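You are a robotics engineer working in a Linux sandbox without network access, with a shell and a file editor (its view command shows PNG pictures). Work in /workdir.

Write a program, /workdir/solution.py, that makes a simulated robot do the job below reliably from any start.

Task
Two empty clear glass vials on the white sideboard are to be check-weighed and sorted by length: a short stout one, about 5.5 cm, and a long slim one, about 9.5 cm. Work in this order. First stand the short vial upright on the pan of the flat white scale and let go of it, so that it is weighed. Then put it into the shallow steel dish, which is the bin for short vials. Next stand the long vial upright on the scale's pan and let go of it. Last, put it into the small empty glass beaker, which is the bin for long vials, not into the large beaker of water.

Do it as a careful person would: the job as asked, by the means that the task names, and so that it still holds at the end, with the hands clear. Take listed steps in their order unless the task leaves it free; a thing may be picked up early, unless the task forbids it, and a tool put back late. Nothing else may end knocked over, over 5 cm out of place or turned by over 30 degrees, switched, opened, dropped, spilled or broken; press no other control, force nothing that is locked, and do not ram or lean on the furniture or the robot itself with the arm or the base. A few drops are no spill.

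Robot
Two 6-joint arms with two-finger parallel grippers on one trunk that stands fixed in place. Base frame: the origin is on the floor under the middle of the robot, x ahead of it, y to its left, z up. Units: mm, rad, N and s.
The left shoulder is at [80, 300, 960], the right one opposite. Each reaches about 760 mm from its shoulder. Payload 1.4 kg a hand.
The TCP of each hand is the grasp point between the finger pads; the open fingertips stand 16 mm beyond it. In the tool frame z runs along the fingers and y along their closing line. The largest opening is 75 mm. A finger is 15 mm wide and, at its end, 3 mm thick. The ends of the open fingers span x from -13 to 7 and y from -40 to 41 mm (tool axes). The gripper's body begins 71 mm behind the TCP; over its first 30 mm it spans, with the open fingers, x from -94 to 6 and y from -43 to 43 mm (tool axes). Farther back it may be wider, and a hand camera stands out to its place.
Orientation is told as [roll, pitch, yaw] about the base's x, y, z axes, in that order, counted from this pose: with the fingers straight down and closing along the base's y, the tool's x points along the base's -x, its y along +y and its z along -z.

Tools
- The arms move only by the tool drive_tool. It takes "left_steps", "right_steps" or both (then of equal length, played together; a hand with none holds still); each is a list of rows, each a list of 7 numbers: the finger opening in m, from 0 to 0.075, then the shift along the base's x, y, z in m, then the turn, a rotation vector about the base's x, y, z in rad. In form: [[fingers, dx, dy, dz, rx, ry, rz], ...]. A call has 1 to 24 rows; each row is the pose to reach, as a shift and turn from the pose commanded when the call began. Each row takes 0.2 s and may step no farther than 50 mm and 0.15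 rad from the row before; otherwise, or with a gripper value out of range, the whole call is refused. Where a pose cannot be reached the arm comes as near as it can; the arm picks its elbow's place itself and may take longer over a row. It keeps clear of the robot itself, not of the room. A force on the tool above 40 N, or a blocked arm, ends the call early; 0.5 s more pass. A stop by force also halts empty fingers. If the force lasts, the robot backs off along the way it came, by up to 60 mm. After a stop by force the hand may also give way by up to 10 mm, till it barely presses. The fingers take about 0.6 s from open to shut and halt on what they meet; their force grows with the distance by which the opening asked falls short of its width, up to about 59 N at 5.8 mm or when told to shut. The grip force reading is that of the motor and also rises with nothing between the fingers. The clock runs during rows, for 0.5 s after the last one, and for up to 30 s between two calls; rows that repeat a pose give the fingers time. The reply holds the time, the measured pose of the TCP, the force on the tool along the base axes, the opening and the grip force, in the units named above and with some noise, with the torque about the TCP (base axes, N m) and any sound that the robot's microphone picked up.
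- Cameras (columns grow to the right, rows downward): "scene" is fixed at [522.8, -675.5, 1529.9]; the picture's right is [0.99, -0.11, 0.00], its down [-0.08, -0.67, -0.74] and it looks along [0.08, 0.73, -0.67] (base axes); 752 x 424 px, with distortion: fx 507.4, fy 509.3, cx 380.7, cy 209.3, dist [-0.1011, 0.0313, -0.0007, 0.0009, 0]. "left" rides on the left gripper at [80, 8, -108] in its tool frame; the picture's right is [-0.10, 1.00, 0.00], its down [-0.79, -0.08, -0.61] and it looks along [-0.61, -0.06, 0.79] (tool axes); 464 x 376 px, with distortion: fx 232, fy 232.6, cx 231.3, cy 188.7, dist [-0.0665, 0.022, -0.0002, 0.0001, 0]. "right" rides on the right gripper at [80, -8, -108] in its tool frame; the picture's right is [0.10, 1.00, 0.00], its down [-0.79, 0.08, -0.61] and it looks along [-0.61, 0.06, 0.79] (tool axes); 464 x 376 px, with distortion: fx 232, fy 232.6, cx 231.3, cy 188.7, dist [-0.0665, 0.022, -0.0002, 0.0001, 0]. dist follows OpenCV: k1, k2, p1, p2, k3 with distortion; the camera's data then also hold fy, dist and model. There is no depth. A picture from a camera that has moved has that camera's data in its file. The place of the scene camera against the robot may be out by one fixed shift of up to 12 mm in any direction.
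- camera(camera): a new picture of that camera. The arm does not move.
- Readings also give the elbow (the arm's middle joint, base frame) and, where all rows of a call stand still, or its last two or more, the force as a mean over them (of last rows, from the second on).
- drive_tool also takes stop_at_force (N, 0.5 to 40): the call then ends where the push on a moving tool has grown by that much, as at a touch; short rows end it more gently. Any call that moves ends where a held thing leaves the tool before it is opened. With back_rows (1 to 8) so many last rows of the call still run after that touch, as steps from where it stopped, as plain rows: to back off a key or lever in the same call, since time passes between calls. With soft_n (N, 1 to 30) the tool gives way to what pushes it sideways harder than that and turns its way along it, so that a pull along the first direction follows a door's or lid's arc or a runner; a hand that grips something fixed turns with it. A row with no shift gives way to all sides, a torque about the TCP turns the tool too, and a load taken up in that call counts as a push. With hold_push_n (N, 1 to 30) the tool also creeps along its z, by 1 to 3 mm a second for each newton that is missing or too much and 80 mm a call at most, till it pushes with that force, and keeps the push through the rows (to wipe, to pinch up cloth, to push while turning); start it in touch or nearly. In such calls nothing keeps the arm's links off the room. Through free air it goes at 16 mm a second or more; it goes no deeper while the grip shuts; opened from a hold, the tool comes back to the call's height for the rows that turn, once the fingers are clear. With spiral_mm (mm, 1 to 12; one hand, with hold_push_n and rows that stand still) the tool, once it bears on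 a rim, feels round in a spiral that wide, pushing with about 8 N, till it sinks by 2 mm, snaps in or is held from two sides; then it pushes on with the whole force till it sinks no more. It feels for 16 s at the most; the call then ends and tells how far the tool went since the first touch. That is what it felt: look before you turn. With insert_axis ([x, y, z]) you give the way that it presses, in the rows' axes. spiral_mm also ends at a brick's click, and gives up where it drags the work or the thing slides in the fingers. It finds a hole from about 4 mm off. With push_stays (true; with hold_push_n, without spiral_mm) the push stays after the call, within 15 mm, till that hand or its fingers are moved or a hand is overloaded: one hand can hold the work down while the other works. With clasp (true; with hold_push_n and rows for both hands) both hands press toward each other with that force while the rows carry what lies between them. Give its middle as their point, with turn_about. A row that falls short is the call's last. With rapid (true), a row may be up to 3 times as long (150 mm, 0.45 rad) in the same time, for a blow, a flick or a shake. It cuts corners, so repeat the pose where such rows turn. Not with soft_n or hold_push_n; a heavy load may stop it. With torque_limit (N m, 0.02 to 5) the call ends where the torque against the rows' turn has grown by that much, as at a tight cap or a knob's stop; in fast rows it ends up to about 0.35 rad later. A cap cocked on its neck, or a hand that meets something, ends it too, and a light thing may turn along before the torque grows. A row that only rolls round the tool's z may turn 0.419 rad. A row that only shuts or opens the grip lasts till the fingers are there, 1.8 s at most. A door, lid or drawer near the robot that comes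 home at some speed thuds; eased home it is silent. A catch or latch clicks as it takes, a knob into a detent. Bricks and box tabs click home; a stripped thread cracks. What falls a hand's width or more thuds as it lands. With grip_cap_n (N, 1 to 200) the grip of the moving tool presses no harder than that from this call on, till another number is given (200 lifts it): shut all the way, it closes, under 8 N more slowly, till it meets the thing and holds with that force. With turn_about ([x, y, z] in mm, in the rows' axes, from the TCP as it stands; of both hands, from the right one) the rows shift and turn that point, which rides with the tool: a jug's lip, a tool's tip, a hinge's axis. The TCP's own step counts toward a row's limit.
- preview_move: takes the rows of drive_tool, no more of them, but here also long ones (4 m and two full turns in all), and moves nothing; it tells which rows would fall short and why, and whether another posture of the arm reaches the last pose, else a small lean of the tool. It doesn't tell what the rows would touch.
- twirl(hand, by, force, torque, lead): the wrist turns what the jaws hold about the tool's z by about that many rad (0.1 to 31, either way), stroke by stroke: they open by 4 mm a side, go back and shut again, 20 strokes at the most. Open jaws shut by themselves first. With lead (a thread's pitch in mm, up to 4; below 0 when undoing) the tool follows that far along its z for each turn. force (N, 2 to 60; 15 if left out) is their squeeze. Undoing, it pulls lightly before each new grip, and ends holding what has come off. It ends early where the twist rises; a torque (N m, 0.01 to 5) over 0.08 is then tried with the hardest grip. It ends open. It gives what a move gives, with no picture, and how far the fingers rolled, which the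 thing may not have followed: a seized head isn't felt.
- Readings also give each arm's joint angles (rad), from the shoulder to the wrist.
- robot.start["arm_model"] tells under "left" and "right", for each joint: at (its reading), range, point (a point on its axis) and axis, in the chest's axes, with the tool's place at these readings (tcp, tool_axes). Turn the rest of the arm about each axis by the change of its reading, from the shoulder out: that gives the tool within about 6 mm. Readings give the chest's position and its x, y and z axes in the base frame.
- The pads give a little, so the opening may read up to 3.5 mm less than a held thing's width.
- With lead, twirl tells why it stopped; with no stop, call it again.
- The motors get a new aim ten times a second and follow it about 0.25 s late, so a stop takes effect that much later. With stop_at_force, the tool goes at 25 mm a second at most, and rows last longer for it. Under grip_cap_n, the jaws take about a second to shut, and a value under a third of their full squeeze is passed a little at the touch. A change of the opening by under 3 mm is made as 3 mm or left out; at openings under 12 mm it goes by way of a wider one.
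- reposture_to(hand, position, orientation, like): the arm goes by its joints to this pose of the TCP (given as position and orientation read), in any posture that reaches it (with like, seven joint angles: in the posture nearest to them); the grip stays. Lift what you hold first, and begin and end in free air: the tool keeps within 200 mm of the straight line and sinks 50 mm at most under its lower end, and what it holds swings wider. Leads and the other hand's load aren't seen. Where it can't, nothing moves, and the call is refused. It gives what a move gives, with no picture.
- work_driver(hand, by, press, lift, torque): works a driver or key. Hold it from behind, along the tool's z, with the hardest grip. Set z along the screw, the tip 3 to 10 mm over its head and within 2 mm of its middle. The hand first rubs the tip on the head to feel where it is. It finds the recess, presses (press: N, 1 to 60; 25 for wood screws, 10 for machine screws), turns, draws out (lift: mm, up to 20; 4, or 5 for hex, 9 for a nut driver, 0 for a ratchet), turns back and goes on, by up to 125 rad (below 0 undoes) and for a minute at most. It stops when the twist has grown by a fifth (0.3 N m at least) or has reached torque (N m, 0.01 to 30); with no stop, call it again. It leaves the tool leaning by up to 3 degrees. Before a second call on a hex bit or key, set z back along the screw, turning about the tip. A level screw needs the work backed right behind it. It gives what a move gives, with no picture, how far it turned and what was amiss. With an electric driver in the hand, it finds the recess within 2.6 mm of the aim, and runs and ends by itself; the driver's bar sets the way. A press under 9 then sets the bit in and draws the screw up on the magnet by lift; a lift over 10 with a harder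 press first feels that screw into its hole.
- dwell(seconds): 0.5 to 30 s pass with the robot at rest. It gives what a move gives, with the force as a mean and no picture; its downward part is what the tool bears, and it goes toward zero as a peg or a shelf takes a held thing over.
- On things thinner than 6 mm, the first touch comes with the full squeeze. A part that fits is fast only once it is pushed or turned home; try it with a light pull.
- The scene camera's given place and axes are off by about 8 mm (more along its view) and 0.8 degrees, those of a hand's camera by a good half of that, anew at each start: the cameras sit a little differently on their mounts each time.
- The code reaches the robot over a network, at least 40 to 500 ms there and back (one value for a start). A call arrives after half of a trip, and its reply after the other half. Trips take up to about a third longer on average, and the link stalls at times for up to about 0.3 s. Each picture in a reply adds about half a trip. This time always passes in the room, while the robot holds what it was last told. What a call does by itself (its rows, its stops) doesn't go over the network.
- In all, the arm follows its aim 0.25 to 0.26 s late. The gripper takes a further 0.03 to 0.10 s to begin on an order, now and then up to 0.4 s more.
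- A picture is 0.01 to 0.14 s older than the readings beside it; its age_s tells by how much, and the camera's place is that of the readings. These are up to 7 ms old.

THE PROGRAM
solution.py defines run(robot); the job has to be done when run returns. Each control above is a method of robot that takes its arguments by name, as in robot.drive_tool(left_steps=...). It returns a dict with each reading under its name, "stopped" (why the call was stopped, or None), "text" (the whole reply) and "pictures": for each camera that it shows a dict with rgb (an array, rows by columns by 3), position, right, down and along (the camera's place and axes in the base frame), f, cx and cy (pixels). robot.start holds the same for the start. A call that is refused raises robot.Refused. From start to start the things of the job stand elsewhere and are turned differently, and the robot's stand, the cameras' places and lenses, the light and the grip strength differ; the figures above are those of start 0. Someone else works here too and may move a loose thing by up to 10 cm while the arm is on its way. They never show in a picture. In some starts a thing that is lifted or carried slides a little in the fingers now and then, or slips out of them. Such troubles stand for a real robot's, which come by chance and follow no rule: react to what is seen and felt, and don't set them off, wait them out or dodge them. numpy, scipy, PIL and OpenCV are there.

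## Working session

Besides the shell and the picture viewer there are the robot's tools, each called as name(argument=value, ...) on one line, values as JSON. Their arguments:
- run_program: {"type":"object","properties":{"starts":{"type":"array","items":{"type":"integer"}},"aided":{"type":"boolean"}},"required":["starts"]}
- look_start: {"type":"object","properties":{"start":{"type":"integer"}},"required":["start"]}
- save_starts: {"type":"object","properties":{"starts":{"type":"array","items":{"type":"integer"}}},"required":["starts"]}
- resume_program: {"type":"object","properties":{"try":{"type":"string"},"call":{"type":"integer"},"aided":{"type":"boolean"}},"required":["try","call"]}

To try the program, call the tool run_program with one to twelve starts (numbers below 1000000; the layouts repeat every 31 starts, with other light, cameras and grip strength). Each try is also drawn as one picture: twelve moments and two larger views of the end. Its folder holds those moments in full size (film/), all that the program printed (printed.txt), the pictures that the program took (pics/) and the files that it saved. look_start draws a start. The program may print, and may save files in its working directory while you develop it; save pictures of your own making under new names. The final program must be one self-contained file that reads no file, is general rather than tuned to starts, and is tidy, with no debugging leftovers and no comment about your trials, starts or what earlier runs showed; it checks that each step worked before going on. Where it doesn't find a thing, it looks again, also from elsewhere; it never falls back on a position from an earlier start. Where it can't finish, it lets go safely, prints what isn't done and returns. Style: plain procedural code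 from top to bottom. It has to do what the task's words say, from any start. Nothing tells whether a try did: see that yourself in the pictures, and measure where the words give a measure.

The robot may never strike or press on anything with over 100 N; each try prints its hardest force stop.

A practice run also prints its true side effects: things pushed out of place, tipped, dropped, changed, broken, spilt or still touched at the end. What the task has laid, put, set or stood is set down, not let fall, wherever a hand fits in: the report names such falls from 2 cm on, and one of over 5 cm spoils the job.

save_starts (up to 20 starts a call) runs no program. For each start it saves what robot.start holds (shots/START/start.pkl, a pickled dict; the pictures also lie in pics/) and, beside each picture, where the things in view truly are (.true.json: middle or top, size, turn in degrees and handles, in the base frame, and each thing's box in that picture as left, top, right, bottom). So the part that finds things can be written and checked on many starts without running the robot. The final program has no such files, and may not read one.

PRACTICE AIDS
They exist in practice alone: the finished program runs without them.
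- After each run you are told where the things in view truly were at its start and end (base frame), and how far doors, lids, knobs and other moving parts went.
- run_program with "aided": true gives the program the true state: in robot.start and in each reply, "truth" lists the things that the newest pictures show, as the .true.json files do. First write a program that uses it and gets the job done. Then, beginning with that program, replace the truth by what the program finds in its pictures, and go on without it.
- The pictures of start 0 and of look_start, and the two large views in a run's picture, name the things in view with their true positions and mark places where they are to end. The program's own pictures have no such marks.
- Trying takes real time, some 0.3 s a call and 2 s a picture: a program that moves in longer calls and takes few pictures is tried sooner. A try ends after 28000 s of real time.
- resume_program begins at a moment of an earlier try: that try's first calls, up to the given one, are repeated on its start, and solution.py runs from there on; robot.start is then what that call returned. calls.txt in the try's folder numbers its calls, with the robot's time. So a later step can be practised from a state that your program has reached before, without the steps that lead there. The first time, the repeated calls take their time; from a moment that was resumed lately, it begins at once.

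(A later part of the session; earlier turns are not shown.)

```bash
cd /workdir && cat src/50_job.py; cat dev/build.py
```

```text
# ---------------------------------------------------------------- looking round

def park(job, hand):
    goal = raised_pose(hand, -10 * DEG, 340, 1020, 23 * DEG)
    if np.linalg.norm(true_pose(job, hand)[0] - goal[0]) > 25:
        travel(job, hand, goal)


def survey(job, hand, turn=0):
    """Views of the sideboard from high up, the first one with the fingers wide open."""
    views = []
    for opening, inward, radius, height, pitch in ((WIDE_OPEN, 4, 370, 1090, 23), (3, 30, 370, 1090, 23),
                                                   (3, 16, 420, 1040, 16)):
        job.arms[hand].opening = opening
        poses = [raised_pose(hand, (inward + turn) * DEG, radius, height, (pitch + more) * DEG) for more in (0, 4, 8, 12)]
        travel(job, hand, max(poses, key=lambda pose: min(solve(job, hand, *pose)[1], 12)))
        views.append(look(job, hand))
    park(job, hand)
    return views


def take_stock(job):
    """Calibrate the arms and find the things on the sideboard.  Gives the names of those that are missing."""
    first = {hand: make_view(job, hand, job.robot.start["pictures"][hand]) for hand in HANDS}
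    for hand in HANDS:
        move(job, hand, [(true_pose(job, hand)[0] + [-20, 0, 70], tool_axes(0.1, 0.0))], 40)
        park(job, hand)
    views = []
    for turn in (0, 9, -9):
        for hand in HANDS:
            views += survey(job, hand, turn)
            job.arms[hand].mount = calibrate_mount([first[hand], views[-3]])
        job.things = {}
        if calibrate(job, views):
            views = [placed(view, view.arm.offsets) for view in views]
            for name in list(SHAPES)[1:]:
                find(job, views, name)
        missing = {name for step in STEPS for name in step} - job.things.keys()
        if not missing:
            break
    return missing


def look_down_on(job, hand, name, yaw, farther=0):
    """A view of a thing from close by and above, taken along a yaw."""
    x, y, turn = job.things[name]
    if name in VIALS:
        point, distance = foot_of(job, name) + VIALS[name].length / 2 * UP, 220
    else:
        point, distance = np.r_[x, y, (TABLE_Z + SHAPES[name][3]) / 2] - 50 * (name == "scale") * heading(turn), 240
    travel(job, hand, viewpoint(job, hand, point, yaw, distance + farther, 42 * DEG))
    return look(job, hand)


def spot(job, hand, name):
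    """Fix a thing's place from close by; if it is gone, look from elsewhere.  Tells whether it was found."""
    for attempt, veer in enumerate(np.array([0, 20, -20, 0, 20]) * DEG):
        last = job.things[name]
        if relocate(job, [look_down_on(job, hand, name, bearing(arm_foot(hand), last) + veer)], name):
            if np.linalg.norm((job.things[name] - last)[:2]) < 20:
                return True
        elif attempt % 2:
            park(job, hand)
            views = [view for each in HANDS if not job.arms[each].held for view in survey(job, each, 4 * attempt)]
            find(job, views, name)
    return False


def examine(job, hand, name):
    """After a mishap, find a vial again from two sides, standing or lying.  Tells whether it was found."""
    around, overview = job.things[name] * [1, 1, 0] + grid(spread(200, 4), spread(200, 4), [0]), []
    for farther in (70, 0, 0, 70, 0, 0):
        last = job.things[name] * [1, 1, 0]
        yaws = bearing(arm_foot(hand), last) + np.array([-25, 25]) * DEG
        views = [look_down_on(job, hand, name, yaw, farther) for yaw in yaws]
        if find_vial(job, views, name, last + grid(spread(120, 4), spread(120, 4), [0])) > looks(name).sure:
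            if np.linalg.norm((job.things[name] - last)[:2]) < 60:
                return True
        else:
            park(job, hand)
            overview = overview or survey(job, "left") + survey(job, "right")
            around = around[np.linalg.norm(around - last, axis=1) > 50]
            find_vial(job, overview, name, around)
    return False


# ---------------------------------------------------------------- taking a vial

def back_off(job, hand, stance):
    """Open the fingers, first only a little, then take the hand up and back."""
    arm = job.arms[hand]
    arm.held = None
    set_fingers(job, hand, min(stance[5], max(job.reading[hand + "_grip_width"], 20) + 10))
    arm.opening = stance[5]
    position, axes = true_pose(job, hand)
    above = position + (LIFT if stance[5] > 40 else 42) * UP
    for _ in range(3):
        if move(job, hand, [(above, axes), (above - STAND_OFF * heading(stance[4]), axes)], 15):
            break


def close_on(job, hand, name, foot, up):
    """Shut the fingers on a vial and lift it.  Gives how it is held, or None if they did not meet it."""
    width = set_fingers(job, hand, 0, 3, grip_cap_n=GRIP_FORCE)
    if job.reading["stopped"] or not VIALS[name].width - 1.6 < width < 2 * VIALS[name].width:
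        return None
    position, axes = true_pose(job, hand)
    held = SimpleNamespace(name=name, hand=hand, width=width, pitch=np.arctan2(-up @ axes[:, 0], -up @ axes[:, 2]),
                           foot=(foot - position) @ axes * [1, 0, 1], shoulder=VIALS[name].shoulder)
    held.first_foot = held.foot @ upright_in_tool(held.pitch)
    held.shoulder = measure_shoulder(job, held, look(job, hand), 6) - held.first_foot
    job.arms[hand].held, job.lying = held, set()
    del job.things[name]
    move(job, hand, [(position + LIFT * UP, axes)], 12)
    return held


def take(job, plan, faintest):
    """Take a standing vial.  Gives how it is held, or None if that did not work.

    The hand gives up on its way in where the vial shows less clearly than 'faintest'.
    """
    hand, name, stance, arm = plan.hand, plan.name, plan.stance, job.arms[plan.hand]
    arm.opening = stance[5]
    position, axes = stance_pose(stance, plan.pitch, plan.foot)
    if not travel(job, hand, (position + way_back(stance), axes), 30):
        return None
    for between_fingers in (False, True):
        aside, score = sight(job, look(job, hand), name)
        if score < faintest:
            if between_fingers:
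                back_off(job, hand, stance)
            return None
        if score > looks(name).sure:
            position, job.things[name] = position + aside, job.things[name] + aside
        if np.linalg.norm(position - true_pose(job, hand)[0]) > 3:
            move(job, hand, [(position, axes)], 15)
    if np.linalg.norm(settle(job, hand, position)) > 9 or not close_on(job, hand, name, foot_of(job, name), UP):
        back_off(job, hand, stance)
    return arm.held


# ---------------------------------------------------------------- setting a vial down

def held_foot(job, held):
    position, axes = true_pose(job, held.hand)
    return position + axes @ held.foot


def update_grip(job, held):
    """Measure how far the vial has slid down in the fingers."""
    up = upright_in_tool(held.pitch)
    height = measure_shoulder(job, held, look(job, held.hand), 30) - held.shoulder
    held.foot = held.foot + (height - held.foot @ up) * up


def update_lean(job, held, view):
    """Measure from the side how the vial has turned in the fingers, taking its middle to have stayed."""
    middle = held.foot + VIALS[held.name].length / 2 * upright_in_tool(held.pitch)
    held.pitch = measure_lean(job, held, view)
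    held.foot = middle - VIALS[held.name].length / 2 * upright_in_tool(held.pitch)


def bin_moved(job, view, target):
    """Whether a bin has left its place, in a view from the side that tells its distance only roughly.

    A bin that does not show at all is taken to have moved the first time, and to be hidden after that.
    """
    last = job.things[target]
    if not relocate(job, [view], target):
        job.missed.append(target)
        return job.missed.count(target) == 1
    along, across, _ = (job.things[target] - last) * [1, 1, 0] @ spin(bearing(view.eye, last) * UP)
    if abs(along) > 12 + 0.07 * np.linalg.norm((last - view.eye)[:2]) or abs(across) > 15:
        return True
    job.things[target] = last
    return False


def hover(job, held, target, onward):
    """Bring the vial above its target while the other hand watches from the side.  Gives the stance there."""
    hand, watcher = held.hand, OTHER[held.hand]
    job.arms[watcher].opening = 3
    for _ in range(5):
        stance, cost = plan_setting(job, held, target, onward)
        if cost > IMPOSSIBLE and target != "scale":
            return None
        position, axes = stance_pose(stance, held.pitch, held.foot)
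        if not travel(job, hand, (position + way_out(stance, target), axes), 20):
            return None
        point = (held_foot(job, held) + stance[:3]) / 2 + 15 * UP
        travel(job, watcher, viewpoint(job, watcher, point, stance[4] + SIDE[hand] * 80 * DEG, 220, 24 * DEG))
        beside = look(job, watcher)
        if lost_hold(job, hand):
            return None
        pitch, foot = held.pitch, held.foot
        update_grip(job, held)
        update_lean(job, held, beside)
        if target != "scale" and bin_moved(job, beside, target):
            park(job, watcher)
            return None
        if abs(held.pitch - pitch) < 0.35 * VIALS[held.name].tipping and abs((held.foot - foot) @ tool_plane(pitch)[1]) < 8:
            return stance
    return None


def feel_down(job, hand, position, axes):
    """Lower the tool to a pose and on in small steps, until the vial bears on what is under it."""
    move(job, hand, [(position + 7 * UP, axes)], 10)
    heights = [true_pose(job, hand)[0][2]]
    while len(heights) < 16 and not lost_hold(job, hand):
        nudge(job, hand, -3 * UP)
        heights.append(true_pose(job, hand)[0][2])
        steps = int(np.interp(heights[-1] - position[2], [-3, 9], [2, 4]))
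        if len(heights) > steps and heights[-1 - steps] - heights[-1] < 0.6 * steps:
            return True
    return False


def lower_into_beaker(job, hand, stance, position, axes):
    """Take the vial's foot through the beaker's mouth and on down.  Tells whether nothing was in its way."""
    at_rim = position + (BEAKER_RIM_Z - stance[2]) / way_up(stance)[2] * way_up(stance)
    for goal in (at_rim + 9 * way_up(stance), at_rim - 16 * way_up(stance), position + UP):
        move(job, hand, [(goal, axes)], 10)
        if lost_hold(job, hand) or settle(job, hand, goal)[2] < -7:
            return False
    return True


def set_down(job, held, target, onward):
    """Set the held vial down at a target and let go of it.  Tells whether that was done."""
    hand = held.hand
    for attempts_left in (2, 1, 0):
        stance = hover(job, held, target, onward)
        if stance is None:
            return False
        position, axes = stance_pose(stance, held.pitch, held.foot)
        if target == "beaker":
            down = lower_into_beaker(job, hand, stance, position, axes)
        else:
            down = feel_down(job, hand, position, axes)
        if lost_hold(job, hand):
            return False
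        if down and target == "scale" and attempts_left:
            lean = measure_lean(job, held, look(job, OTHER[hand])) - held.pitch
            down = abs(stance[3] - lean) < 0.6 * VIALS[held.name].tipping
        if down:
            job.things[held.name] = held_foot(job, held) * [1, 1, 0]
            back_off(job, hand, stance)
            return True
        move(job, hand, [(position + way_out(stance, target), axes)], 12)
    return False


def let_go(job, held):
    """Lower the vial onto what is under it, open the hand and note where the vial has to be sought."""
    (position, axes), foot = true_pose(job, held.hand), held_foot(job, held)
    if not lost_hold(job, held.hand):
        feel_down(job, held.hand, position + (floor_at(job, foot) + VIALS[held.name].width / 2 - foot[2]) * UP, axes)
    job.things[held.name] = position * [1, 1, 0]
    back_off(job, held.hand, level_stance(axes))


def level_stance(axes):
    """A stance that faces like the tool, for backing off from a vial that may be lying."""
    return np.r_[np.zeros(4), np.arctan2(-axes[0, 1], axes[1, 1]), 40]


def stand_up(job, name, onward, doubt=True):
    """Stand a lying vial on the scale or, if no hand can upend it there, lay it where one can.

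    Which end is its neck shows well only from right above.  Tells whether a hand can reach the vial at all.
    """
    place = job.things[name]
    hand, grip, upending = plan_lying(job, name)
    if hand is None:
        return False
    park(job, OTHER[hand])
    position, axes = lying_pose(job, name, place, grip)
    job.arms[hand].opening = ASTRIDE
    if not travel(job, hand, (position + 60 * UP, axes), 25):
        return True
    up = np.cos(np.pi * round(grip[0] / np.pi)) * heading(place[2] + grip[0])
    middle = np.r_[place[:2], position[2] - 4]
    if upending and doubt and toward_neck([look(job, hand)], name, middle, up) @ up < 0:
        job.things[name] = place + [0, 0, np.pi]
        return stand_up(job, name, onward, doubt=False)
    move(job, hand, [(position + 35 * UP, axes)], 15)
    settle(job, hand, position + 35 * UP)
    feel_down(job, hand, position, axes)
    held = close_on(job, hand, name, position - 4 * UP - grip[2] * up, up)
    if not held:
        back_off(job, hand, level_stance(axes))
    elif upending and not lost_hold(job, hand) and set_down(job, held, "scale", onward):
        park(job, hand)
    else:
        if not upending and not lost_hold(job, hand):
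            position, axes = plan_laying(job, hand, name, np.r_[np.pi * round(grip[0] / np.pi), grip[1:]])
            travel(job, hand, (position + LIFT * UP, axes), 20)
        let_go(job, held)
    return True


# ---------------------------------------------------------------- the job

def is_at(job, hand, name, target):
    """Look whether a vial stands on the scale, or is in its bin."""
    if target != "scale":
        return in_bin(job, look_down_on(job, hand, target, bearing(arm_foot(hand), job.things[target])), name, target)
    job.robot.dwell(seconds=1.5)
    if sight(job, look(job, hand), name)[1] > looks(name).sure:
        return True
    return examine(job, hand, name) and name not in job.lying and floor_at(job, job.things[name]) == PAN_Z


def transfer(job, name, target):
    """Take a vial to a target and check that it is there; try again where that fails."""
    onward = onward_costs(job, name, target)
    for attempt in range(10):
        hand = plan_transfer(job, name, target, HANDS, onward).hand
        park(job, OTHER[hand])
        job.arms[hand].opening = 3
        if not spot(job, hand, target):
            return False
        if attempt and target != "scale" and in_bin(job, look(job, hand), name, target):
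            return True
        if (attempt or not spot(job, hand, name)) and not examine(job, hand, name):
            return False
        if target == "dish" and floor_at(job, job.things[name]) == DISH_FLOOR_Z:
            return True
        if name in job.lying:
            if not stand_up(job, name, onward):
                return False
            continue
        plan = plan_transfer(job, name, target, [hand], onward)
        held = take(job, plan, 0.08 if attempt else 0.16) if plan.cost < IMPOSSIBLE else None
        if not held:
            continue
        if not lost_hold(job, hand):
            update_grip(job, held)
            if set_down(job, held, target, onward):
                if is_at(job, hand, name, target):
                    return True
                continue
        if lost_hold(job, hand) or not set_down(job, held, "scale", onward):
            let_go(job, held)
    return False


def run(robot):
    job = SimpleNamespace(robot=robot, reading=robot.start, arms={}, things={}, lying=set(), missed=[], front=FRONT_NEAREST)
    for hand in HANDS:
        job.arms[hand] = SimpleNamespace(hand=hand, first_joints=read_joints(job, hand), offsets=JOINT_SAG,
                                         mount=np.zeros(3), aim=read_pose(job, hand), way=np.zeros(6),
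                                         opening=WIDE_OPEN, held=None)
    missing = take_stock(job)
    steps = list(STEPS)
    while steps and not missing and transfer(job, *steps[0]):
        steps.pop(0)
    for hand in HANDS:
        park(job, hand)
    if missing:
        print("Not found:", ", ".join(sorted(missing)))
    for name, target in steps:
        print(f"Not done: {name} to the {target}")
    if not steps:
        print("Done: both vials are weighed and sorted.")
import sys,glob
mode=sys.argv[1] if len(sys.argv)>1 else ''
s='\n\n'.join(open(f).read() for f in sorted(glob.glob('/workdir/src/*.py')))
if mode=='aid': s+='\n\n'+open('/workdir/dev/aid.py').read()
if mode=='topple': s+='\n\n'+open('/workdir/dev/topple.py').read()
if mode: s+='\n\n'+open('/workdir/dev/rec.py').read()
open('/workdir/solution.py','w').write(s); compile(s,'solution.py','exec')
```

```bash
cd /workdir && python3 dev/build.py && tail -5 solution.py && wc -l solution.py && awk 'length>120' solution.py | wc -l
```

```text
        print("Not found:", ", ".join(sorted(missing)))
    for name, target in steps:
        print(f"Not done: {name} to the {target}")
    if not steps:
        print("Done: both vials are weighed and sorted.")
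1467 solution.py
9
```

run_program(starts=[54,55,56,57,58,59,60,61,62,63])

```text
start 54: the program ran to its end; ended at 239 s after 124 calls; force stops 0; side effects: none; picture: runs/017_start54/film.png
truly, at the start (base frame, mm): short glass vial middle [477.0, 74.0, 827.0], turned -107.0 degrees; kitchen scale pan top [648.0, -20.0, 818.0], turned -90.0 degrees; return dish top [557.0, 232.0, 804.0], turned 27.0 degrees; slim glass vial middle [622.0, -133.0, 847.0], turned -106.0 degrees; small beaker middle [785.0, -200.0, 836.0], turned -153.0 degrees; steel dish middle [557.0, 232.0, 811.0], turned 27.0 degrees; kitchen scale tare button middle [544.0, -75.0, 819.0], slid to -0.0 (shut 0.0, open 2.0); citrus stock bottle middle [680.0, -340.0, 862.0], turned -90.0 degrees; stock bottle cap middle [680.0, -340.0, 918.0], turned -90.0 degrees; cleaner lid middle [646.0, 450.0, 918.0], turned to -0.0 degrees (shut 0.0, open 105.0); ultrasonic cleaner middle [650.0, 450.0, 857.0], turned -90.0 degrees; amber stock bottle middle [680.0, -440.0, 862.0], turned -90.0 degrees; stock bottle cap middle [680.0, -440.0, 918.0], turned -90.0 degrees; kitchen scale middle [630.0, -20.0, 809.0], turned -90.0 degrees; large beaker middle [600.0, 640.0, 862.0], turned -90.0 degrees; top sideboard drawer middle [612.0, 50.0, 630.0], slid to 0.0 (shut 0.0, open 308.0)
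truly, at the end (base frame, mm): short glass vial middle [561.0, 233.0, 831.0], turned -107.0 degrees; kitchen scale pan top [648.0, -20.0, 818.0], turned -90.0 degrees; return dish top [557.0, 232.0, 804.0], turned 27.0 degrees; slim glass vial middle [785.0, -201.0, 850.0], turned -173.0 degrees; small beaker middle [785.0, -200.0, 836.0], turned -153.0 degrees; cleaner lid middle [646.0, 450.0, 918.0], turned to -0.0 degrees (shut 0.0, open 105.0); steel dish middle [557.0, 232.0, 811.0], turned 27.0 degrees; stock bottle cap middle [680.0, -340.0, 918.0], turned -90.0 degrees; stock bottle cap middle [680.0, -440.0, 918.0], turned -90.0 degrees; ultrasonic cleaner middle [650.0, 450.0, 857.0], turned -90.0 degrees; citrus stock bottle middle [680.0, -340.0, 862.0], turned -90.0 degrees; amber stock bottle middle [680.0, -440.0, 862.0], turned -90.0 degrees; kitchen scale tare button middle [544.0, -75.0, 819.0], slid to -0.0 (shut 0.0, open 2.0); large beaker middle [600.0, 640.0, 862.0], turned -90.0 degrees
truly, parts that move: kitchen scale tare button slides from 0 (shut) to 2 (open) mm: -0 at the start, -0 to -0 on the way, -0 at the end; cleaner lid turns from 0 (shut) to 105 (open) degrees: -0 at the start, -0 to -0 on the way, -0 at the end; top sideboard drawer slides from 0 (shut) to 308 (open) mm: 0 at the start, 0 to 0 on the way, 0 at the end; cleaner start button slides from 0 (shut) to 2 (open) mm: -0 at the start, -0 to -0 on the way, -0 at the end
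Done: both vials are weighed and sorted.

start 55: the program ran to its end; ended at 231 s after 125 calls; force stops 0; side effects: none; picture: runs/017_start55/film.png
truly, at the start (base frame, mm): short glass vial middle [572.0, 33.0, 827.0], turned -68.0 degrees; kitchen scale pan top [648.0, -120.0, 818.0], turned -90.0 degrees; return dish top [531.0, 158.0, 804.0], turned 13.0 degrees; slim glass vial middle [574.0, -330.0, 847.0], turned -94.0 degrees; small beaker middle [721.0, -259.0, 836.0], turned 127.0 degrees; steel dish middle [531.0, 158.0, 811.0], turned 13.0 degrees; cleaner lid middle [646.0, 350.0, 918.0], turned to -0.0 degrees (shut 0.0, open 105.0); ultrasonic cleaner middle [650.0, 350.0, 857.0], turned -90.0 degrees; kitchen scale middle [630.0, -120.0, 809.0], turned -90.0 degrees; citrus stock bottle middle [680.0, -440.0, 862.0], turned -90.0 degrees; stock bottle cap middle [680.0, -440.0, 918.0], turned -90.0 degrees; large beaker middle [600.0, 540.0, 862.0], turned -90.0 degrees; amber stock bottle middle [680.0, -540.0, 862.0], turned -90.0 degrees; stock bottle cap middle [680.0, -540.0, 918.0], turned -90.0 degrees; top sideboard drawer middle [612.0, -50.0, 630.0], slid to 0.0 (shut 0.0, open 308.0); ultrasonic cleaner cord middle [830.0, 217.0, 824.0]
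truly, at the end (base frame, mm): short glass vial middle [535.0, 160.0, 831.0], turned -35.0 degrees; kitchen scale pan top [648.0, -120.0, 818.0], turned -90.0 degrees; return dish top [531.0, 158.0, 804.0], turned 13.0 degrees; slim glass vial middle [720.0, -258.0, 850.0], turned -86.0 degrees; small beaker middle [721.0, -259.0, 836.0], turned 127.0 degrees; cleaner lid middle [646.0, 350.0, 918.0], turned to -0.0 degrees (shut 0.0, open 105.0); ultrasonic cleaner middle [650.0, 350.0, 857.0], turned -90.0 degrees; kitchen scale tare button middle [544.0, -175.0, 819.0], slid to -0.0 (shut 0.0, open 2.0); stock bottle cap middle [680.0, -440.0, 918.0], turned -90.0 degrees; large beaker middle [600.0, 540.0, 862.0], turned -90.0 degrees; steel dish middle [531.0, 158.0, 811.0], turned 13.0 degrees; citrus stock bottle middle [680.0, -440.0, 862.0], turned -90.0 degrees; stock bottle cap middle [680.0, -540.0, 918.0], turned -90.0 degrees; amber stock bottle middle [680.0, -540.0, 862.0], turned -90.0 degrees; kitchen scale middle [630.0, -120.0, 809.0], turned -90.0 degrees
truly, parts that move: cleaner lid turns from 0 (shut) to 105 (open) degrees: -0 at the start, -0 to -0 on the way, -0 at the end; top sideboard drawer slides from 0 (shut) to 308 (open) mm: 0 at the start, 0 to 0 on the way, 0 at the end; cleaner start button slides from 0 (shut) to 2 (open) mm: -0 at the start, -0 to -0 on the way, -0 at the end; kitchen scale tare button slides from 0 (shut) to 2 (open) mm: -0 at the start, -0 to -0 on the way, -0 at the end; middle sideboard drawer slides from 0 (shut) to 308 (open) mm: 0 at the start, 0 to 0 on the way, 0 at the end
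Done: both vials are weighed and sorted.

start 56: the program ran to its end; ended at 240 s after 127 calls; force stops 0; side effects: none; picture: runs/017_start56/film.png
truly, at the start (base frame, mm): short glass vial middle [482.0, 126.0, 827.0], turned 53.0 degrees; kitchen scale pan top [648.0, -70.0, 818.0], turned -90.0 degrees; return dish top [624.0, 119.0, 804.0], turned 62.0 degrees; slim glass vial middle [503.0, -209.0, 847.0], turned -139.0 degrees; small beaker middle [636.0, -295.0, 836.0], turned -131.0 degrees; kitchen scale tare button middle [544.0, -125.0, 819.0], slid to -0.0 (shut 0.0, open 2.0); cleaner lid middle [646.0, 400.0, 918.0], turned to -0.0 degrees (shut 0.0, open 105.0); ultrasonic cleaner middle [650.0, 400.0, 857.0], turned -90.0 degrees; citrus stock bottle middle [680.0, -390.0, 862.0], turned -90.0 degrees; stock bottle cap middle [680.0, -390.0, 918.0], turned -90.0 degrees; steel dish middle [624.0, 119.0, 811.0], turned 62.0 degrees; kitchen scale middle [630.0, -70.0, 809.0], turned -90.0 degrees; amber stock bottle middle [680.0, -490.0, 862.0], turned -90.0 degrees; stock bottle cap middle [680.0, -490.0, 918.0], turned -90.0 degrees; large beaker middle [600.0, 590.0, 862.0], turned -90.0 degrees; ultrasonic cleaner cord middle [830.0, 267.0, 824.0]
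truly, at the end (base frame, mm): short glass vial middle [627.0, 119.0, 831.0], turned 40.0 degrees; kitchen scale pan top [648.0, -70.0, 818.0], turned -90.0 degrees; return dish top [624.0, 119.0, 804.0], turned 62.0 degrees; slim glass vial middle [641.0, -297.0, 850.0], turned -178.0 degrees; small beaker middle [636.0, -295.0, 836.0], turned -131.0 degrees; cleaner lid middle [646.0, 400.0, 918.0], turned to -0.0 degrees (shut 0.0, open 105.0); stock bottle cap middle [680.0, -390.0, 918.0], turned -90.0 degrees; ultrasonic cleaner middle [650.0, 400.0, 857.0], turned -90.0 degrees; stock bottle cap middle [680.0, -490.0, 918.0], turned -90.0 degrees; citrus stock bottle middle [680.0, -390.0, 862.0], turned -90.0 degrees; kitchen scale tare button middle [544.0, -125.0, 819.0], slid to -0.0 (shut 0.0, open 2.0); amber stock bottle middle [680.0, -490.0, 862.0], turned -90.0 degrees; steel dish middle [624.0, 119.0, 811.0], turned 62.0 degrees; kitchen scale middle [630.0, -70.0, 809.0], turned -90.0 degrees
truly, parts that move: kitchen scale tare button slides from 0 (shut) to 2 (open) mm: -0 at the start, -0 to -0 on the way, -0 at the end; cleaner lid turns from 0 (shut) to 105 (open) degrees: -0 at the start, -0 to -0 on the way, -0 at the end; top sideboard drawer slides from 0 (shut) to 308 (open) mm: 0 at the start, 0 to 0 on the way, 0 at the end; cleaner start button slides from 0 (shut) to 2 (open) mm: -0 at the start, -0 to -0 on the way, -0 at the end
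Done: both vials are weighed and sorted.

start 57: the program ran to its end; ended at 322 s after 153 calls; force stops 0; side effects: vialml on the floor; vialml was dropped, not set down; picture: runs/017_start57/film.png
truly, at the start (base frame, mm): short glass vial middle [535.0, 40.0, 827.0], turned 59.0 degrees; kitchen scale pan top [698.0, -70.0, 818.0], turned -90.0 degrees; return dish top [706.0, 138.0, 804.0], turned 99.0 degrees; slim glass vial middle [546.0, -61.0, 847.0], turned 86.0 degrees; small beaker middle [626.0, -288.0, 836.0], turned 110.0 degrees; kitchen scale tare button middle [594.0, -125.0, 819.0], slid to -0.0 (shut 0.0, open 2.0); cleaner lid middle [696.0, 400.0, 918.0], turned to -0.0 degrees (shut 0.0, open 105.0); ultrasonic cleaner middle [700.0, 400.0, 857.0], turned -90.0 degrees; stock bottle cap middle [730.0, -390.0, 918.0], turned -90.0 degrees; citrus stock bottle middle [730.0, -390.0, 862.0], turned -90.0 degrees; steel dish middle [706.0, 138.0, 811.0], turned 99.0 degrees; kitchen scale middle [680.0, -70.0, 809.0], turned -90.0 degrees; stock bottle cap middle [730.0, -490.0, 918.0], turned -90.0 degrees; amber stock bottle middle [730.0, -490.0, 862.0], turned -90.0 degrees; large beaker middle [650.0, 590.0, 862.0], turned -90.0 degrees
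truly, at the end (base frame, mm): short glass vial middle [708.0, 137.0, 831.0], turned 76.0 degrees; kitchen scale pan top [698.0, -70.0, 818.0], turned -90.0 degrees; return dish top [706.0, 138.0, 804.0], turned 99.0 degrees; small beaker middle [626.0, -288.0, 836.0], turned 110.0 degrees; cleaner start button middle [627.0, 400.0, 839.0], slid to -0.0 (shut 0.0, open 2.0); cleaner lid middle [696.0, 400.0, 918.0], turned to -0.0 degrees (shut 0.0, open 105.0); stock bottle cap middle [730.0, -390.0, 918.0], turned -90.0 degrees; ultrasonic cleaner middle [700.0, 400.0, 857.0], turned -90.0 degrees; kitchen scale tare button middle [594.0, -125.0, 819.0], slid to -0.0 (shut 0.0, open 2.0); stock bottle cap middle [730.0, -490.0, 918.0], turned -90.0 degrees; citrus stock bottle middle [730.0, -390.0, 862.0], turned -90.0 degrees; amber stock bottle middle [730.0, -490.0, 862.0], turned -90.0 degrees; steel dish middle [706.0, 138.0, 811.0], turned 99.0 degrees
truly, parts that move: kitchen scale tare button slides from 0 (shut) to 2 (open) mm: -0 at the start, -0 to -0 on the way, -0 at the end; cleaner lid turns from 0 (shut) to 105 (open) degrees: -0 at the start, -0 to -0 on the way, -0 at the end; cleaner start button slides from 0 (shut) to 2 (open) mm: -0 at the start, -0 to -0 on the way, -0 at the end; top sideboard drawer slides from 0 (shut) to 308 (open) mm: 0 at the start, 0 to 0 on the way, 0 at the end
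Not done: long vial to the scale
Not done: long vial to the beaker

start 58: the program ran to its end; ended at 311 s after 135 calls; force stops 0; side effects: none; picture: runs/017_start58/film.png
truly, at the start (base frame, mm): short glass vial middle [486.0, 212.0, 827.0], turned 47.0 degrees; kitchen scale pan top [648.0, 30.0, 818.0], turned -90.0 degrees; return dish top [637.0, 221.0, 804.0], turned 14.0 degrees; slim glass vial middle [550.0, -114.0, 847.0], turned -76.0 degrees; small beaker middle [620.0, -208.0, 836.0], turned -98.0 degrees; steel dish middle [637.0, 221.0, 811.0], turned 14.0 degrees; citrus stock bottle middle [680.0, -290.0, 862.0], turned -90.0 degrees; stock bottle cap middle [680.0, -290.0, 918.0], turned -90.0 degrees; kitchen scale tare button middle [544.0, -25.0, 819.0], slid to -0.0 (shut 0.0, open 2.0); cleaner lid middle [646.0, 500.0, 918.0], turned to -0.0 degrees (shut 0.0, open 105.0); ultrasonic cleaner middle [650.0, 500.0, 857.0], turned -90.0 degrees; kitchen scale middle [630.0, 30.0, 809.0], turned -90.0 degrees; top sideboard drawer middle [612.0, 100.0, 630.0], slid to 0.0 (shut 0.0, open 308.0); large beaker middle [600.0, 690.0, 862.0], turned -90.0 degrees; ultrasonic cleaner cord middle [830.0, 367.0, 824.0]
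truly, at the end (base frame, mm): short glass vial middle [639.0, 224.0, 831.0], turned 62.0 degrees; kitchen scale pan top [648.0, 30.0, 818.0], turned -90.0 degrees; return dish top [637.0, 221.0, 804.0], turned 14.0 degrees; slim glass vial middle [625.0, -208.0, 850.0], turned -80.0 degrees; small beaker middle [620.0, -208.0, 836.0], turned -98.0 degrees; stock bottle cap middle [680.0, -390.0, 918.0], turned -90.0 degrees; cleaner lid middle [646.0, 500.0, 918.0], turned to -0.0 degrees (shut 0.0, open 105.0); stock bottle cap middle [680.0, -290.0, 918.0], turned -90.0 degrees; amber stock bottle middle [680.0, -390.0, 862.0], turned -90.0 degrees; ultrasonic cleaner middle [650.0, 500.0, 857.0], turned -90.0 degrees; citrus stock bottle middle [680.0, -290.0, 862.0], turned -90.0 degrees; steel dish middle [637.0, 221.0, 811.0], turned 14.0 degrees; kitchen scale tare button middle [544.0, -25.0, 819.0], slid to -0.0 (shut 0.0, open 2.0); large beaker middle [600.0, 690.0, 862.0], turned -90.0 degrees
truly, parts that move: kitchen scale tare button slides from 0 (shut) to 2 (open) mm: -0 at the start, -0 to -0 on the way, -0 at the end; cleaner lid turns from 0 (shut) to 105 (open) degrees: -0 at the start, -0 to -0 on the way, -0 at the end; top sideboard drawer slides from 0 (shut) to 308 (open) mm: 0 at the start, 0 to 0 on the way, 0 at the end; cleaner start button slides from 0 (shut) to 2 (open) mm: -0 at the start, -0 to -0 on the way, -0 at the end
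Done: both vials are weighed and sorted.

start 59: the program ran to its end; ended at 239 s after 125 calls; force stops 0; side effects: none; picture: runs/017_start59/film.png
truly, at the start (base frame, mm): short glass vial middle [518.0, 101.0, 827.0], turned 32.0 degrees; kitchen scale pan top [648.0, -70.0, 818.0], turned -90.0 degrees; return dish top [632.0, 227.0, 804.0], turned 5.0 degrees; slim glass vial middle [577.0, -209.0, 847.0], turned -172.0 degrees; small beaker middle [607.0, -274.0, 836.0], turned 165.0 degrees; kitchen scale tare button middle [544.0, -125.0, 819.0], slid to -0.0 (shut 0.0, open 2.0); steel dish middle [632.0, 227.0, 811.0], turned 5.0 degrees; cleaner lid middle [646.0, 400.0, 918.0], turned to -0.0 degrees (shut 0.0, open 105.0); ultrasonic cleaner middle [650.0, 400.0, 857.0], turned -90.0 degrees; citrus stock bottle middle [680.0, -390.0, 862.0], turned -90.0 degrees; stock bottle cap middle [680.0, -390.0, 918.0], turned -90.0 degrees; kitchen scale middle [630.0, -70.0, 809.0], turned -90.0 degrees; amber stock bottle middle [680.0, -490.0, 862.0], turned -90.0 degrees; stock bottle cap middle [680.0, -490.0, 918.0], turned -90.0 degrees; large beaker middle [600.0, 590.0, 862.0], turned -90.0 degrees; ultrasonic cleaner cord middle [830.0, 267.0, 824.0]
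truly, at the end (base frame, mm): short glass vial middle [628.0, 227.0, 831.0], turned 60.0 degrees; kitchen scale pan top [648.0, -70.0, 818.0], turned -90.0 degrees; return dish top [632.0, 227.0, 804.0], turned 5.0 degrees; slim glass vial middle [610.0, -278.0, 850.0], turned -150.0 degrees; small beaker middle [607.0, -274.0, 836.0], turned 165.0 degrees; cleaner lid middle [646.0, 400.0, 918.0], turned to -0.0 degrees (shut 0.0, open 105.0); stock bottle cap middle [680.0, -390.0, 918.0], turned -90.0 degrees; ultrasonic cleaner middle [650.0, 400.0, 857.0], turned -90.0 degrees; stock bottle cap middle [680.0, -490.0, 918.0], turned -90.0 degrees; citrus stock bottle middle [680.0, -390.0, 862.0], turned -90.0 degrees; kitchen scale tare button middle [544.0, -125.0, 819.0], slid to -0.0 (shut 0.0, open 2.0); steel dish middle [632.0, 227.0, 811.0], turned 5.0 degrees; large beaker middle [600.0, 590.0, 862.0], turned -90.0 degrees; amber stock bottle middle [680.0, -490.0, 862.0], turned -90.0 degrees; kitchen scale middle [630.0, -70.0, 809.0], turned -90.0 degrees
truly, parts that move: kitchen scale tare button slides from 0 (shut) to 2 (open) mm: -0 at the start, -0 to -0 on the way, -0 at the end; cleaner lid turns from 0 (shut) to 105 (open) degrees: -0 at the start, -0 to -0 on the way, -0 at the end; cleaner start button slides from 0 (shut) to 2 (open) mm: -0 at the start, -0 to -0 on the way, -0 at the end; top sideboard drawer slides from 0 (shut) to 308 (open) mm: 0 at the start, 0 to 0 on the way, 0 at the end
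Done: both vials are weighed and sorted.

start 60: the program ran to its end; ended at 255 s after 125 calls; force stops 0; side effects: none; picture: runs/017_start60/film.png
truly, at the start (base frame, mm): short glass vial middle [496.0, 68.0, 827.0], turned -71.0 degrees; kitchen scale pan top [648.0, -70.0, 818.0], turned -90.0 degrees; return dish top [604.0, 91.0, 804.0], turned -10.0 degrees; slim glass vial middle [483.0, -289.0, 847.0], turned 164.0 degrees; small beaker middle [715.0, -298.0, 836.0], turned -71.0 degrees; kitchen scale tare button middle [544.0, -125.0, 819.0], slid to -0.0 (shut 0.0, open 2.0); cleaner lid middle [646.0, 400.0, 918.0], turned to -0.0 degrees (shut 0.0, open 105.0); ultrasonic cleaner middle [650.0, 400.0, 857.0], turned -90.0 degrees; stock bottle cap middle [680.0, -390.0, 918.0], turned -90.0 degrees; citrus stock bottle middle [680.0, -390.0, 862.0], turned -90.0 degrees; steel dish middle [604.0, 91.0, 811.0], turned -10.0 degrees; kitchen scale middle [630.0, -70.0, 809.0], turned -90.0 degrees; stock bottle cap middle [680.0, -490.0, 918.0], turned -90.0 degrees; amber stock bottle middle [680.0, -490.0, 862.0], turned -90.0 degrees; large beaker middle [600.0, 590.0, 862.0], turned -90.0 degrees; ultrasonic cleaner cord middle [830.0, 267.0, 824.0]
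truly, at the end (base frame, mm): short glass vial middle [589.0, 96.0, 831.0], turned -52.0 degrees; kitchen scale pan top [648.0, -70.0, 818.0], turned -90.0 degrees; return dish top [604.0, 91.0, 804.0], turned -10.0 degrees; slim glass vial middle [718.0, -299.0, 850.0], turned 171.0 degrees; small beaker middle [715.0, -298.0, 836.0], turned -71.0 degrees; cleaner lid middle [646.0, 400.0, 918.0], turned to -0.0 degrees (shut 0.0, open 105.0); stock bottle cap middle [680.0, -390.0, 918.0], turned -90.0 degrees; ultrasonic cleaner middle [650.0, 400.0, 857.0], turned -90.0 degrees; stock bottle cap middle [680.0, -490.0, 918.0], turned -90.0 degrees; citrus stock bottle middle [680.0, -390.0, 862.0], turned -90.0 degrees; kitchen scale tare button middle [544.0, -125.0, 819.0], slid to -0.0 (shut 0.0, open 2.0); amber stock bottle middle [680.0, -490.0, 862.0], turned -90.0 degrees; steel dish middle [604.0, 91.0, 811.0], turned -10.0 degrees; kitchen scale middle [630.0, -70.0, 809.0], turned -90.0 degrees
truly, parts that move: kitchen scale tare button slides from 0 (shut) to 2 (open) mm: -0 at the start, -0 to -0 on the way, -0 at the end; cleaner lid turns from 0 (shut) to 105 (open) degrees: -0 at the start, -0 to -0 on the way, -0 at the end; cleaner start button slides from 0 (shut) to 2 (open) mm: -0 at the start, -0 to -0 on the way, -0 at the end; top sideboard drawer slides from 0 (shut) to 308 (open) mm: 0 at the start, 0 to 0 on the way, 0 at the end
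Done: both vials are weighed and sorted.

start 61: the program ran to its end; ended at 231 s after 128 calls; force stops 0; side effects: none; picture: runs/017_start61/film.png
truly, at the start (base frame, mm): short glass vial middle [511.0, 51.0, 827.0], turned 16.0 degrees; kitchen scale pan top [648.0, -120.0, 818.0], turned -90.0 degrees; return dish top [712.0, 72.0, 804.0], turned 13.0 degrees; slim glass vial middle [535.0, -229.0, 847.0], turned 85.0 degrees; small beaker middle [727.0, -267.0, 836.0], turned -168.0 degrees; cleaner start button middle [577.0, 350.0, 839.0], slid to -0.0 (shut 0.0, open 2.0); cleaner lid middle [646.0, 350.0, 918.0], turned to -0.0 degrees (shut 0.0, open 105.0); ultrasonic cleaner middle [650.0, 350.0, 857.0], turned -90.0 degrees; kitchen scale middle [630.0, -120.0, 809.0], turned -90.0 degrees; large beaker middle [600.0, 540.0, 862.0], turned -90.0 degrees; citrus stock bottle middle [680.0, -440.0, 862.0], turned -90.0 degrees; stock bottle cap middle [680.0, -440.0, 918.0], turned -90.0 degrees; amber stock bottle middle [680.0, -540.0, 862.0], turned -90.0 degrees; stock bottle cap middle [680.0, -540.0, 918.0], turned -90.0 degrees; steel dish middle [712.0, 72.0, 811.0], turned 13.0 degrees; top sideboard drawer middle [612.0, -50.0, 630.0], slid to 0.0 (shut 0.0, open 308.0)
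truly, at the end (base frame, mm): short glass vial middle [689.0, 83.0, 831.0], turned 25.0 degrees; kitchen scale pan top [648.0, -120.0, 818.0], turned -90.0 degrees; return dish top [712.0, 72.0, 804.0], turned 12.0 degrees; slim glass vial middle [725.0, -270.0, 850.0], turned 93.0 degrees; small beaker middle [727.0, -267.0, 836.0], turned -168.0 degrees; cleaner lid middle [646.0, 350.0, 918.0], turned to -0.0 degrees (shut 0.0, open 105.0); ultrasonic cleaner middle [650.0, 350.0, 857.0], turned -90.0 degrees; kitchen scale tare button middle [544.0, -175.0, 819.0], slid to -0.0 (shut 0.0, open 2.0); stock bottle cap middle [680.0, -440.0, 918.0], turned -90.0 degrees; large beaker middle [600.0, 540.0, 862.0], turned -90.0 degrees; citrus stock bottle middle [680.0, -440.0, 862.0], turned -90.0 degrees; stock bottle cap middle [680.0, -540.0, 918.0], turned -90.0 degrees; amber stock bottle middle [680.0, -540.0, 862.0], turned -90.0 degrees; kitchen scale middle [630.0, -120.0, 809.0], turned -90.0 degrees
truly, parts that move: cleaner start button slides from 0 (shut) to 2 (open) mm: -0 at the start, -0 to -0 on the way, -0 at the end; cleaner lid turns from 0 (shut) to 105 (open) degrees: -0 at the start, -0 to -0 on the way, -0 at the end; top sideboard drawer slides from 0 (shut) to 308 (open) mm: 0 at the start, 0 to 0 on the way, 0 at the end; kitchen scale tare button slides from 0 (shut) to 2 (open) mm: -0 at the start, -0 to -0 on the way, -0 at the end
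Done: both vials are weighed and sorted.

start 62: the program ran to its end; ended at 261 s after 126 calls; force stops 0; side effects: none; picture: runs/017_start62/film.png
truly, at the start (base frame, mm): short glass vial middle [497.0, 131.0, 827.0], turned -144.0 degrees; kitchen scale pan top [648.0, -120.0, 818.0], turned -90.0 degrees; return dish top [620.0, 125.0, 804.0], turned -173.0 degrees; slim glass vial middle [538.0, -237.0, 847.0], turned -39.0 degrees; small beaker middle [790.0, -280.0, 836.0], turned -175.0 degrees; cleaner start button middle [577.0, 350.0, 839.0], slid to -0.0 (shut 0.0, open 2.0); kitchen scale tare button middle [544.0, -175.0, 819.0], slid to -0.0 (shut 0.0, open 2.0); cleaner lid middle [646.0, 350.0, 918.0], turned to -0.0 degrees (shut 0.0, open 105.0); ultrasonic cleaner middle [650.0, 350.0, 857.0], turned -90.0 degrees; steel dish middle [620.0, 125.0, 811.0], turned -173.0 degrees; kitchen scale middle [630.0, -120.0, 809.0], turned -90.0 degrees; large beaker middle [600.0, 540.0, 862.0], turned -90.0 degrees; citrus stock bottle middle [680.0, -440.0, 862.0], turned -90.0 degrees; stock bottle cap middle [680.0, -440.0, 918.0], turned -90.0 degrees; amber stock bottle middle [680.0, -540.0, 862.0], turned -90.0 degrees; stock bottle cap middle [680.0, -540.0, 918.0], turned -90.0 degrees
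truly, at the end (base frame, mm): short glass vial middle [583.0, 123.0, 831.0], turned -140.0 degrees; kitchen scale pan top [648.0, -120.0, 818.0], turned -90.0 degrees; return dish top [620.0, 125.0, 804.0], turned -173.0 degrees; slim glass vial middle [749.0, -278.0, 809.0], turned -144.0 degrees; small beaker middle [790.0, -280.0, 836.0], turned -175.0 degrees; cleaner lid middle [646.0, 350.0, 918.0], turned to -0.0 degrees (shut 0.0, open 105.0); kitchen scale tare button middle [544.0, -175.0, 819.0], slid to -0.0 (shut 0.0, open 2.0); ultrasonic cleaner middle [650.0, 350.0, 857.0], turned -90.0 degrees; stock bottle cap middle [680.0, -440.0, 918.0], turned -90.0 degrees; large beaker middle [600.0, 540.0, 862.0], turned -90.0 degrees; citrus stock bottle middle [680.0, -440.0, 862.0], turned -90.0 degrees; stock bottle cap middle [680.0, -540.0, 918.0], turned -90.0 degrees; amber stock bottle middle [680.0, -540.0, 862.0], turned -90.0 degrees; steel dish middle [620.0, 125.0, 811.0], turned -173.0 degrees; kitchen scale middle [630.0, -120.0, 809.0], turned -90.0 degrees
truly, parts that move: cleaner start button slides from 0 (shut) to 2 (open) mm: -0 at the start, -0 to -0 on the way, -0 at the end; kitchen scale tare button slides from 0 (shut) to 2 (open) mm: -0 at the start, -0 to -0 on the way, -0 at the end; cleaner lid turns from 0 (shut) to 105 (open) degrees: -0 at the start, -0 to -0 on the way, -0 at the end; top sideboard drawer slides from 0 (shut) to 308 (open) mm: 0 at the start, 0 to 0 on the way, 0 at the end
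Not done: long vial to the beaker

start 63: the program ran to its end; ended at 440 s after 198 calls; force stops 0; side effects: none; picture: runs/017_start63/film.png
truly, at the start (base frame, mm): short glass vial middle [585.0, 95.0, 827.0], turned 41.0 degrees; kitchen scale pan top [698.0, -20.0, 818.0], turned -90.0 degrees; return dish top [656.0, 242.0, 804.0], turned 95.0 degrees; slim glass vial middle [578.0, -251.0, 847.0], turned 152.0 degrees; small beaker middle [823.0, -187.0, 836.0], turned 22.0 degrees; steel dish middle [656.0, 242.0, 811.0], turned 95.0 degrees; kitchen scale tare button middle [594.0, -75.0, 819.0], slid to -0.0 (shut 0.0, open 2.0); cleaner lid middle [696.0, 450.0, 918.0], turned to -0.0 degrees (shut 0.0, open 105.0); citrus stock bottle middle [730.0, -340.0, 862.0], turned -90.0 degrees; stock bottle cap middle [730.0, -340.0, 918.0], turned -90.0 degrees; ultrasonic cleaner middle [700.0, 450.0, 857.0], turned -90.0 degrees; amber stock bottle middle [730.0, -440.0, 862.0], turned -90.0 degrees; stock bottle cap middle [730.0, -440.0, 918.0], turned -90.0 degrees; kitchen scale middle [680.0, -20.0, 809.0], turned -90.0 degrees; large beaker middle [650.0, 640.0, 862.0], turned -90.0 degrees; top sideboard drawer middle [662.0, 50.0, 630.0], slid to 0.0 (shut 0.0, open 308.0)
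truly, at the end (base frame, mm): short glass vial middle [659.0, 245.0, 831.0], turned 49.0 degrees; kitchen scale pan top [698.0, -20.0, 818.0], turned -90.0 degrees; return dish top [656.0, 242.0, 804.0], turned 94.0 degrees; slim glass vial middle [827.0, -189.0, 850.0], turned 11.0 degrees; small beaker middle [822.0, -188.0, 836.0], turned 22.0 degrees; cleaner lid middle [696.0, 450.0, 918.0], turned to -0.0 degrees (shut 0.0, open 105.0); stock bottle cap middle [730.0, -340.0, 918.0], turned -90.0 degrees; steel dish middle [656.0, 242.0, 811.0], turned 94.0 degrees; ultrasonic cleaner middle [700.0, 450.0, 857.0], turned -90.0 degrees; stock bottle cap middle [730.0, -440.0, 918.0], turned -90.0 degrees; citrus stock bottle middle [730.0, -340.0, 862.0], turned -90.0 degrees; amber stock bottle middle [730.0, -440.0, 862.0], turned -90.0 degrees; kitchen scale tare button middle [594.0, -75.0, 819.0], slid to -0.0 (shut 0.0, open 2.0); large beaker middle [650.0, 640.0, 862.0], turned -90.0 degrees
truly, parts that move: kitchen scale tare button slides from 0 (shut) to 2 (open) mm: -0 at the start, -0 to -0 on the way, -0 at the end; cleaner lid turns from 0 (shut) to 105 (open) degrees: -0 at the start, -0 to -0 on the way, -0 at the end; top sideboard drawer slides from 0 (shut) to 308 (open) mm: 0 at the start, 0 to 0 on the way, 0 at the end; cleaner start button slides from 0 (shut) to 2 (open) mm: -0 at the start, -0 to -0 on the way, -0 at the end; middle sideboard drawer slides from 0 (shut) to 308 (open) mm: 0 at the start, 0 to 0 on the way, 0 at the end; right sideboard door turns from 0 (shut) to 108 (open) degrees: 0 at the start, 0 to 0 on the way, 0 at the end
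Done: both vials are weighed and sorted.
```

View /workdir/runs/017_start57/film.png

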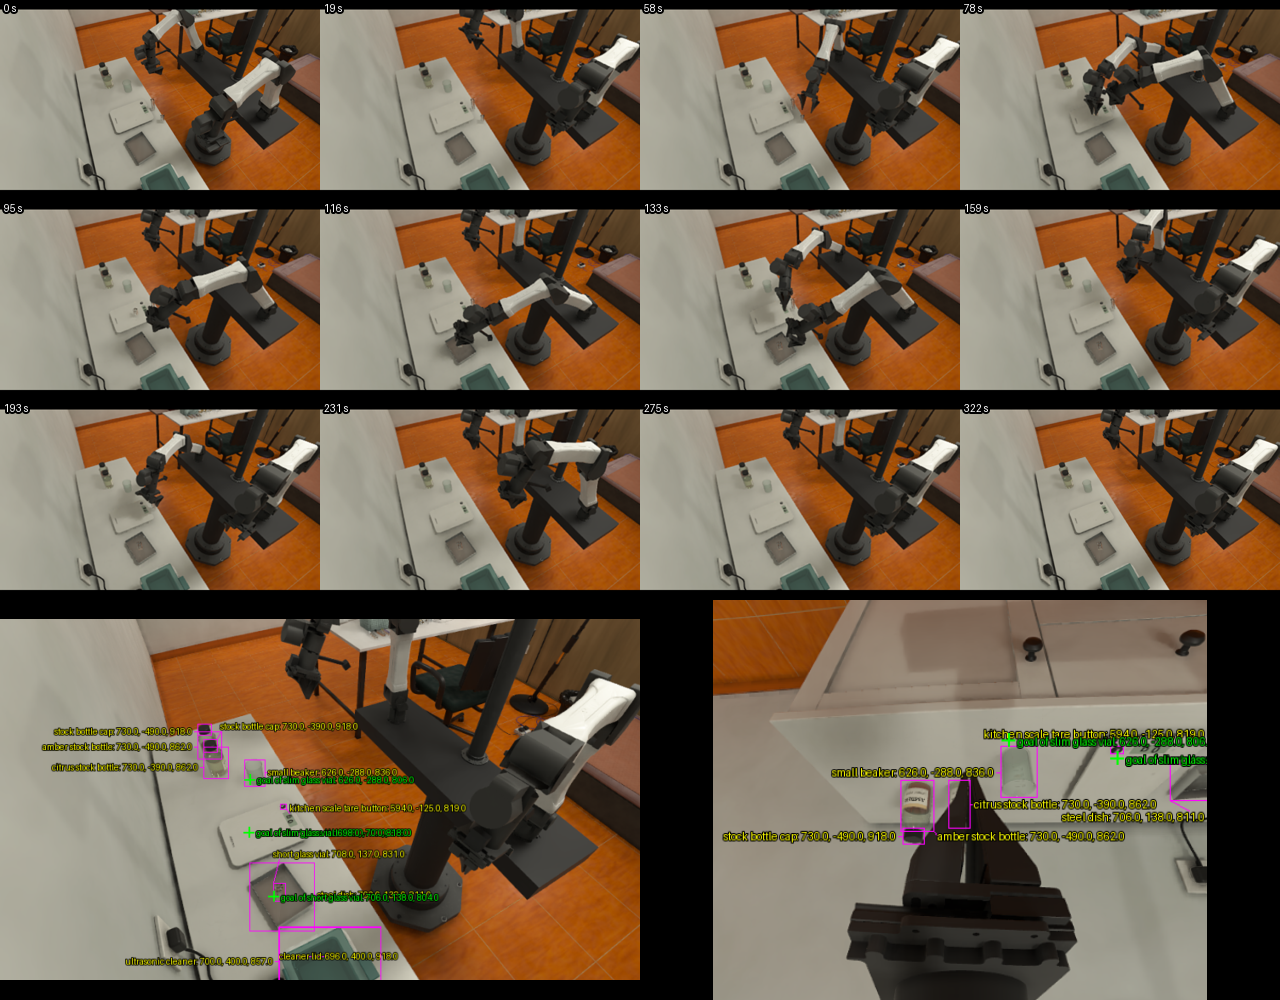

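```bash
cd /workdir; ls runs/017_start57 runs/017_start57/pics | head -30; cut -c1-170 runs/017_start57/calls.txt | sed -n 70,125p
```

```text
runs/017_start57:
calls.txt
film
film.png
pics
printed.txt
solution.py

runs/017_start57/pics:
000_left.json
000_left.png
000_right.json
000_right.png
000_scene.json
000_scene.png
007_left.json
007_left.png
010_left.json
010_left.png
012_left.json
012_left.png
016_right.json
016_right.png
018_right.json
018_right.png
020_right.json
020_right.png
025_right.json
025_right.png
027_right.json
70 135.8 s drive_tool
71 135.9 s camera
72 141.2 s drive_tool
73 144.0 s drive_tool
74 144.1 s camera
75 146.1 s drive_tool
76 146.2 s camera
77 150.9 s drive_tool
78 151.0 s camera
79 156.7 s drive_tool
80 156.8 s camera
81 159.2 s drive_tool
82 159.2 s camera
83 162.3 s drive_tool
84 162.4 s camera
85 167.4 s drive_tool
86 167.5 s camera
87 169.8 s drive_tool
88 169.9 s camera
89 173.9 s drive_tool
90 175.1 s drive_tool
91 178.3 s drive_tool
92 182.9 s drive_tool
93 183.0 s camera
94 185.2 s drive_tool
95 185.2 s camera
96 188.4 s drive_tool
97 188.4 s camera
98 193.2 s drive_tool
99 194.8 s drive_tool
100 196.6 s drive_tool
101 197.8 s drive_tool
102 199.0 s drive_tool
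103 200.2 s drive_tool
104 201.4 s drive_tool
105 205.2 s drive_tool
106 206.4 s drive_tool
107 210.6 s drive_tool
108 213.4 s drive_tool
109 213.5 s camera
110 215.7 s drive_tool
111 215.8 s camera
112 218.8 s drive_tool
113 218.9 s camera
114 223.3 s drive_tool
115 225.7 s drive_tool
116 225.8 s camera
117 228.3 s drive_tool
118 228.4 s camera
119 230.9 s drive_tool
120 231.0 s camera
121 233.8 s drive_tool
122 235.9 s drive_tool
123 236.0 s camera
124 239.2 s drive_tool
125 239.3 s camera
```

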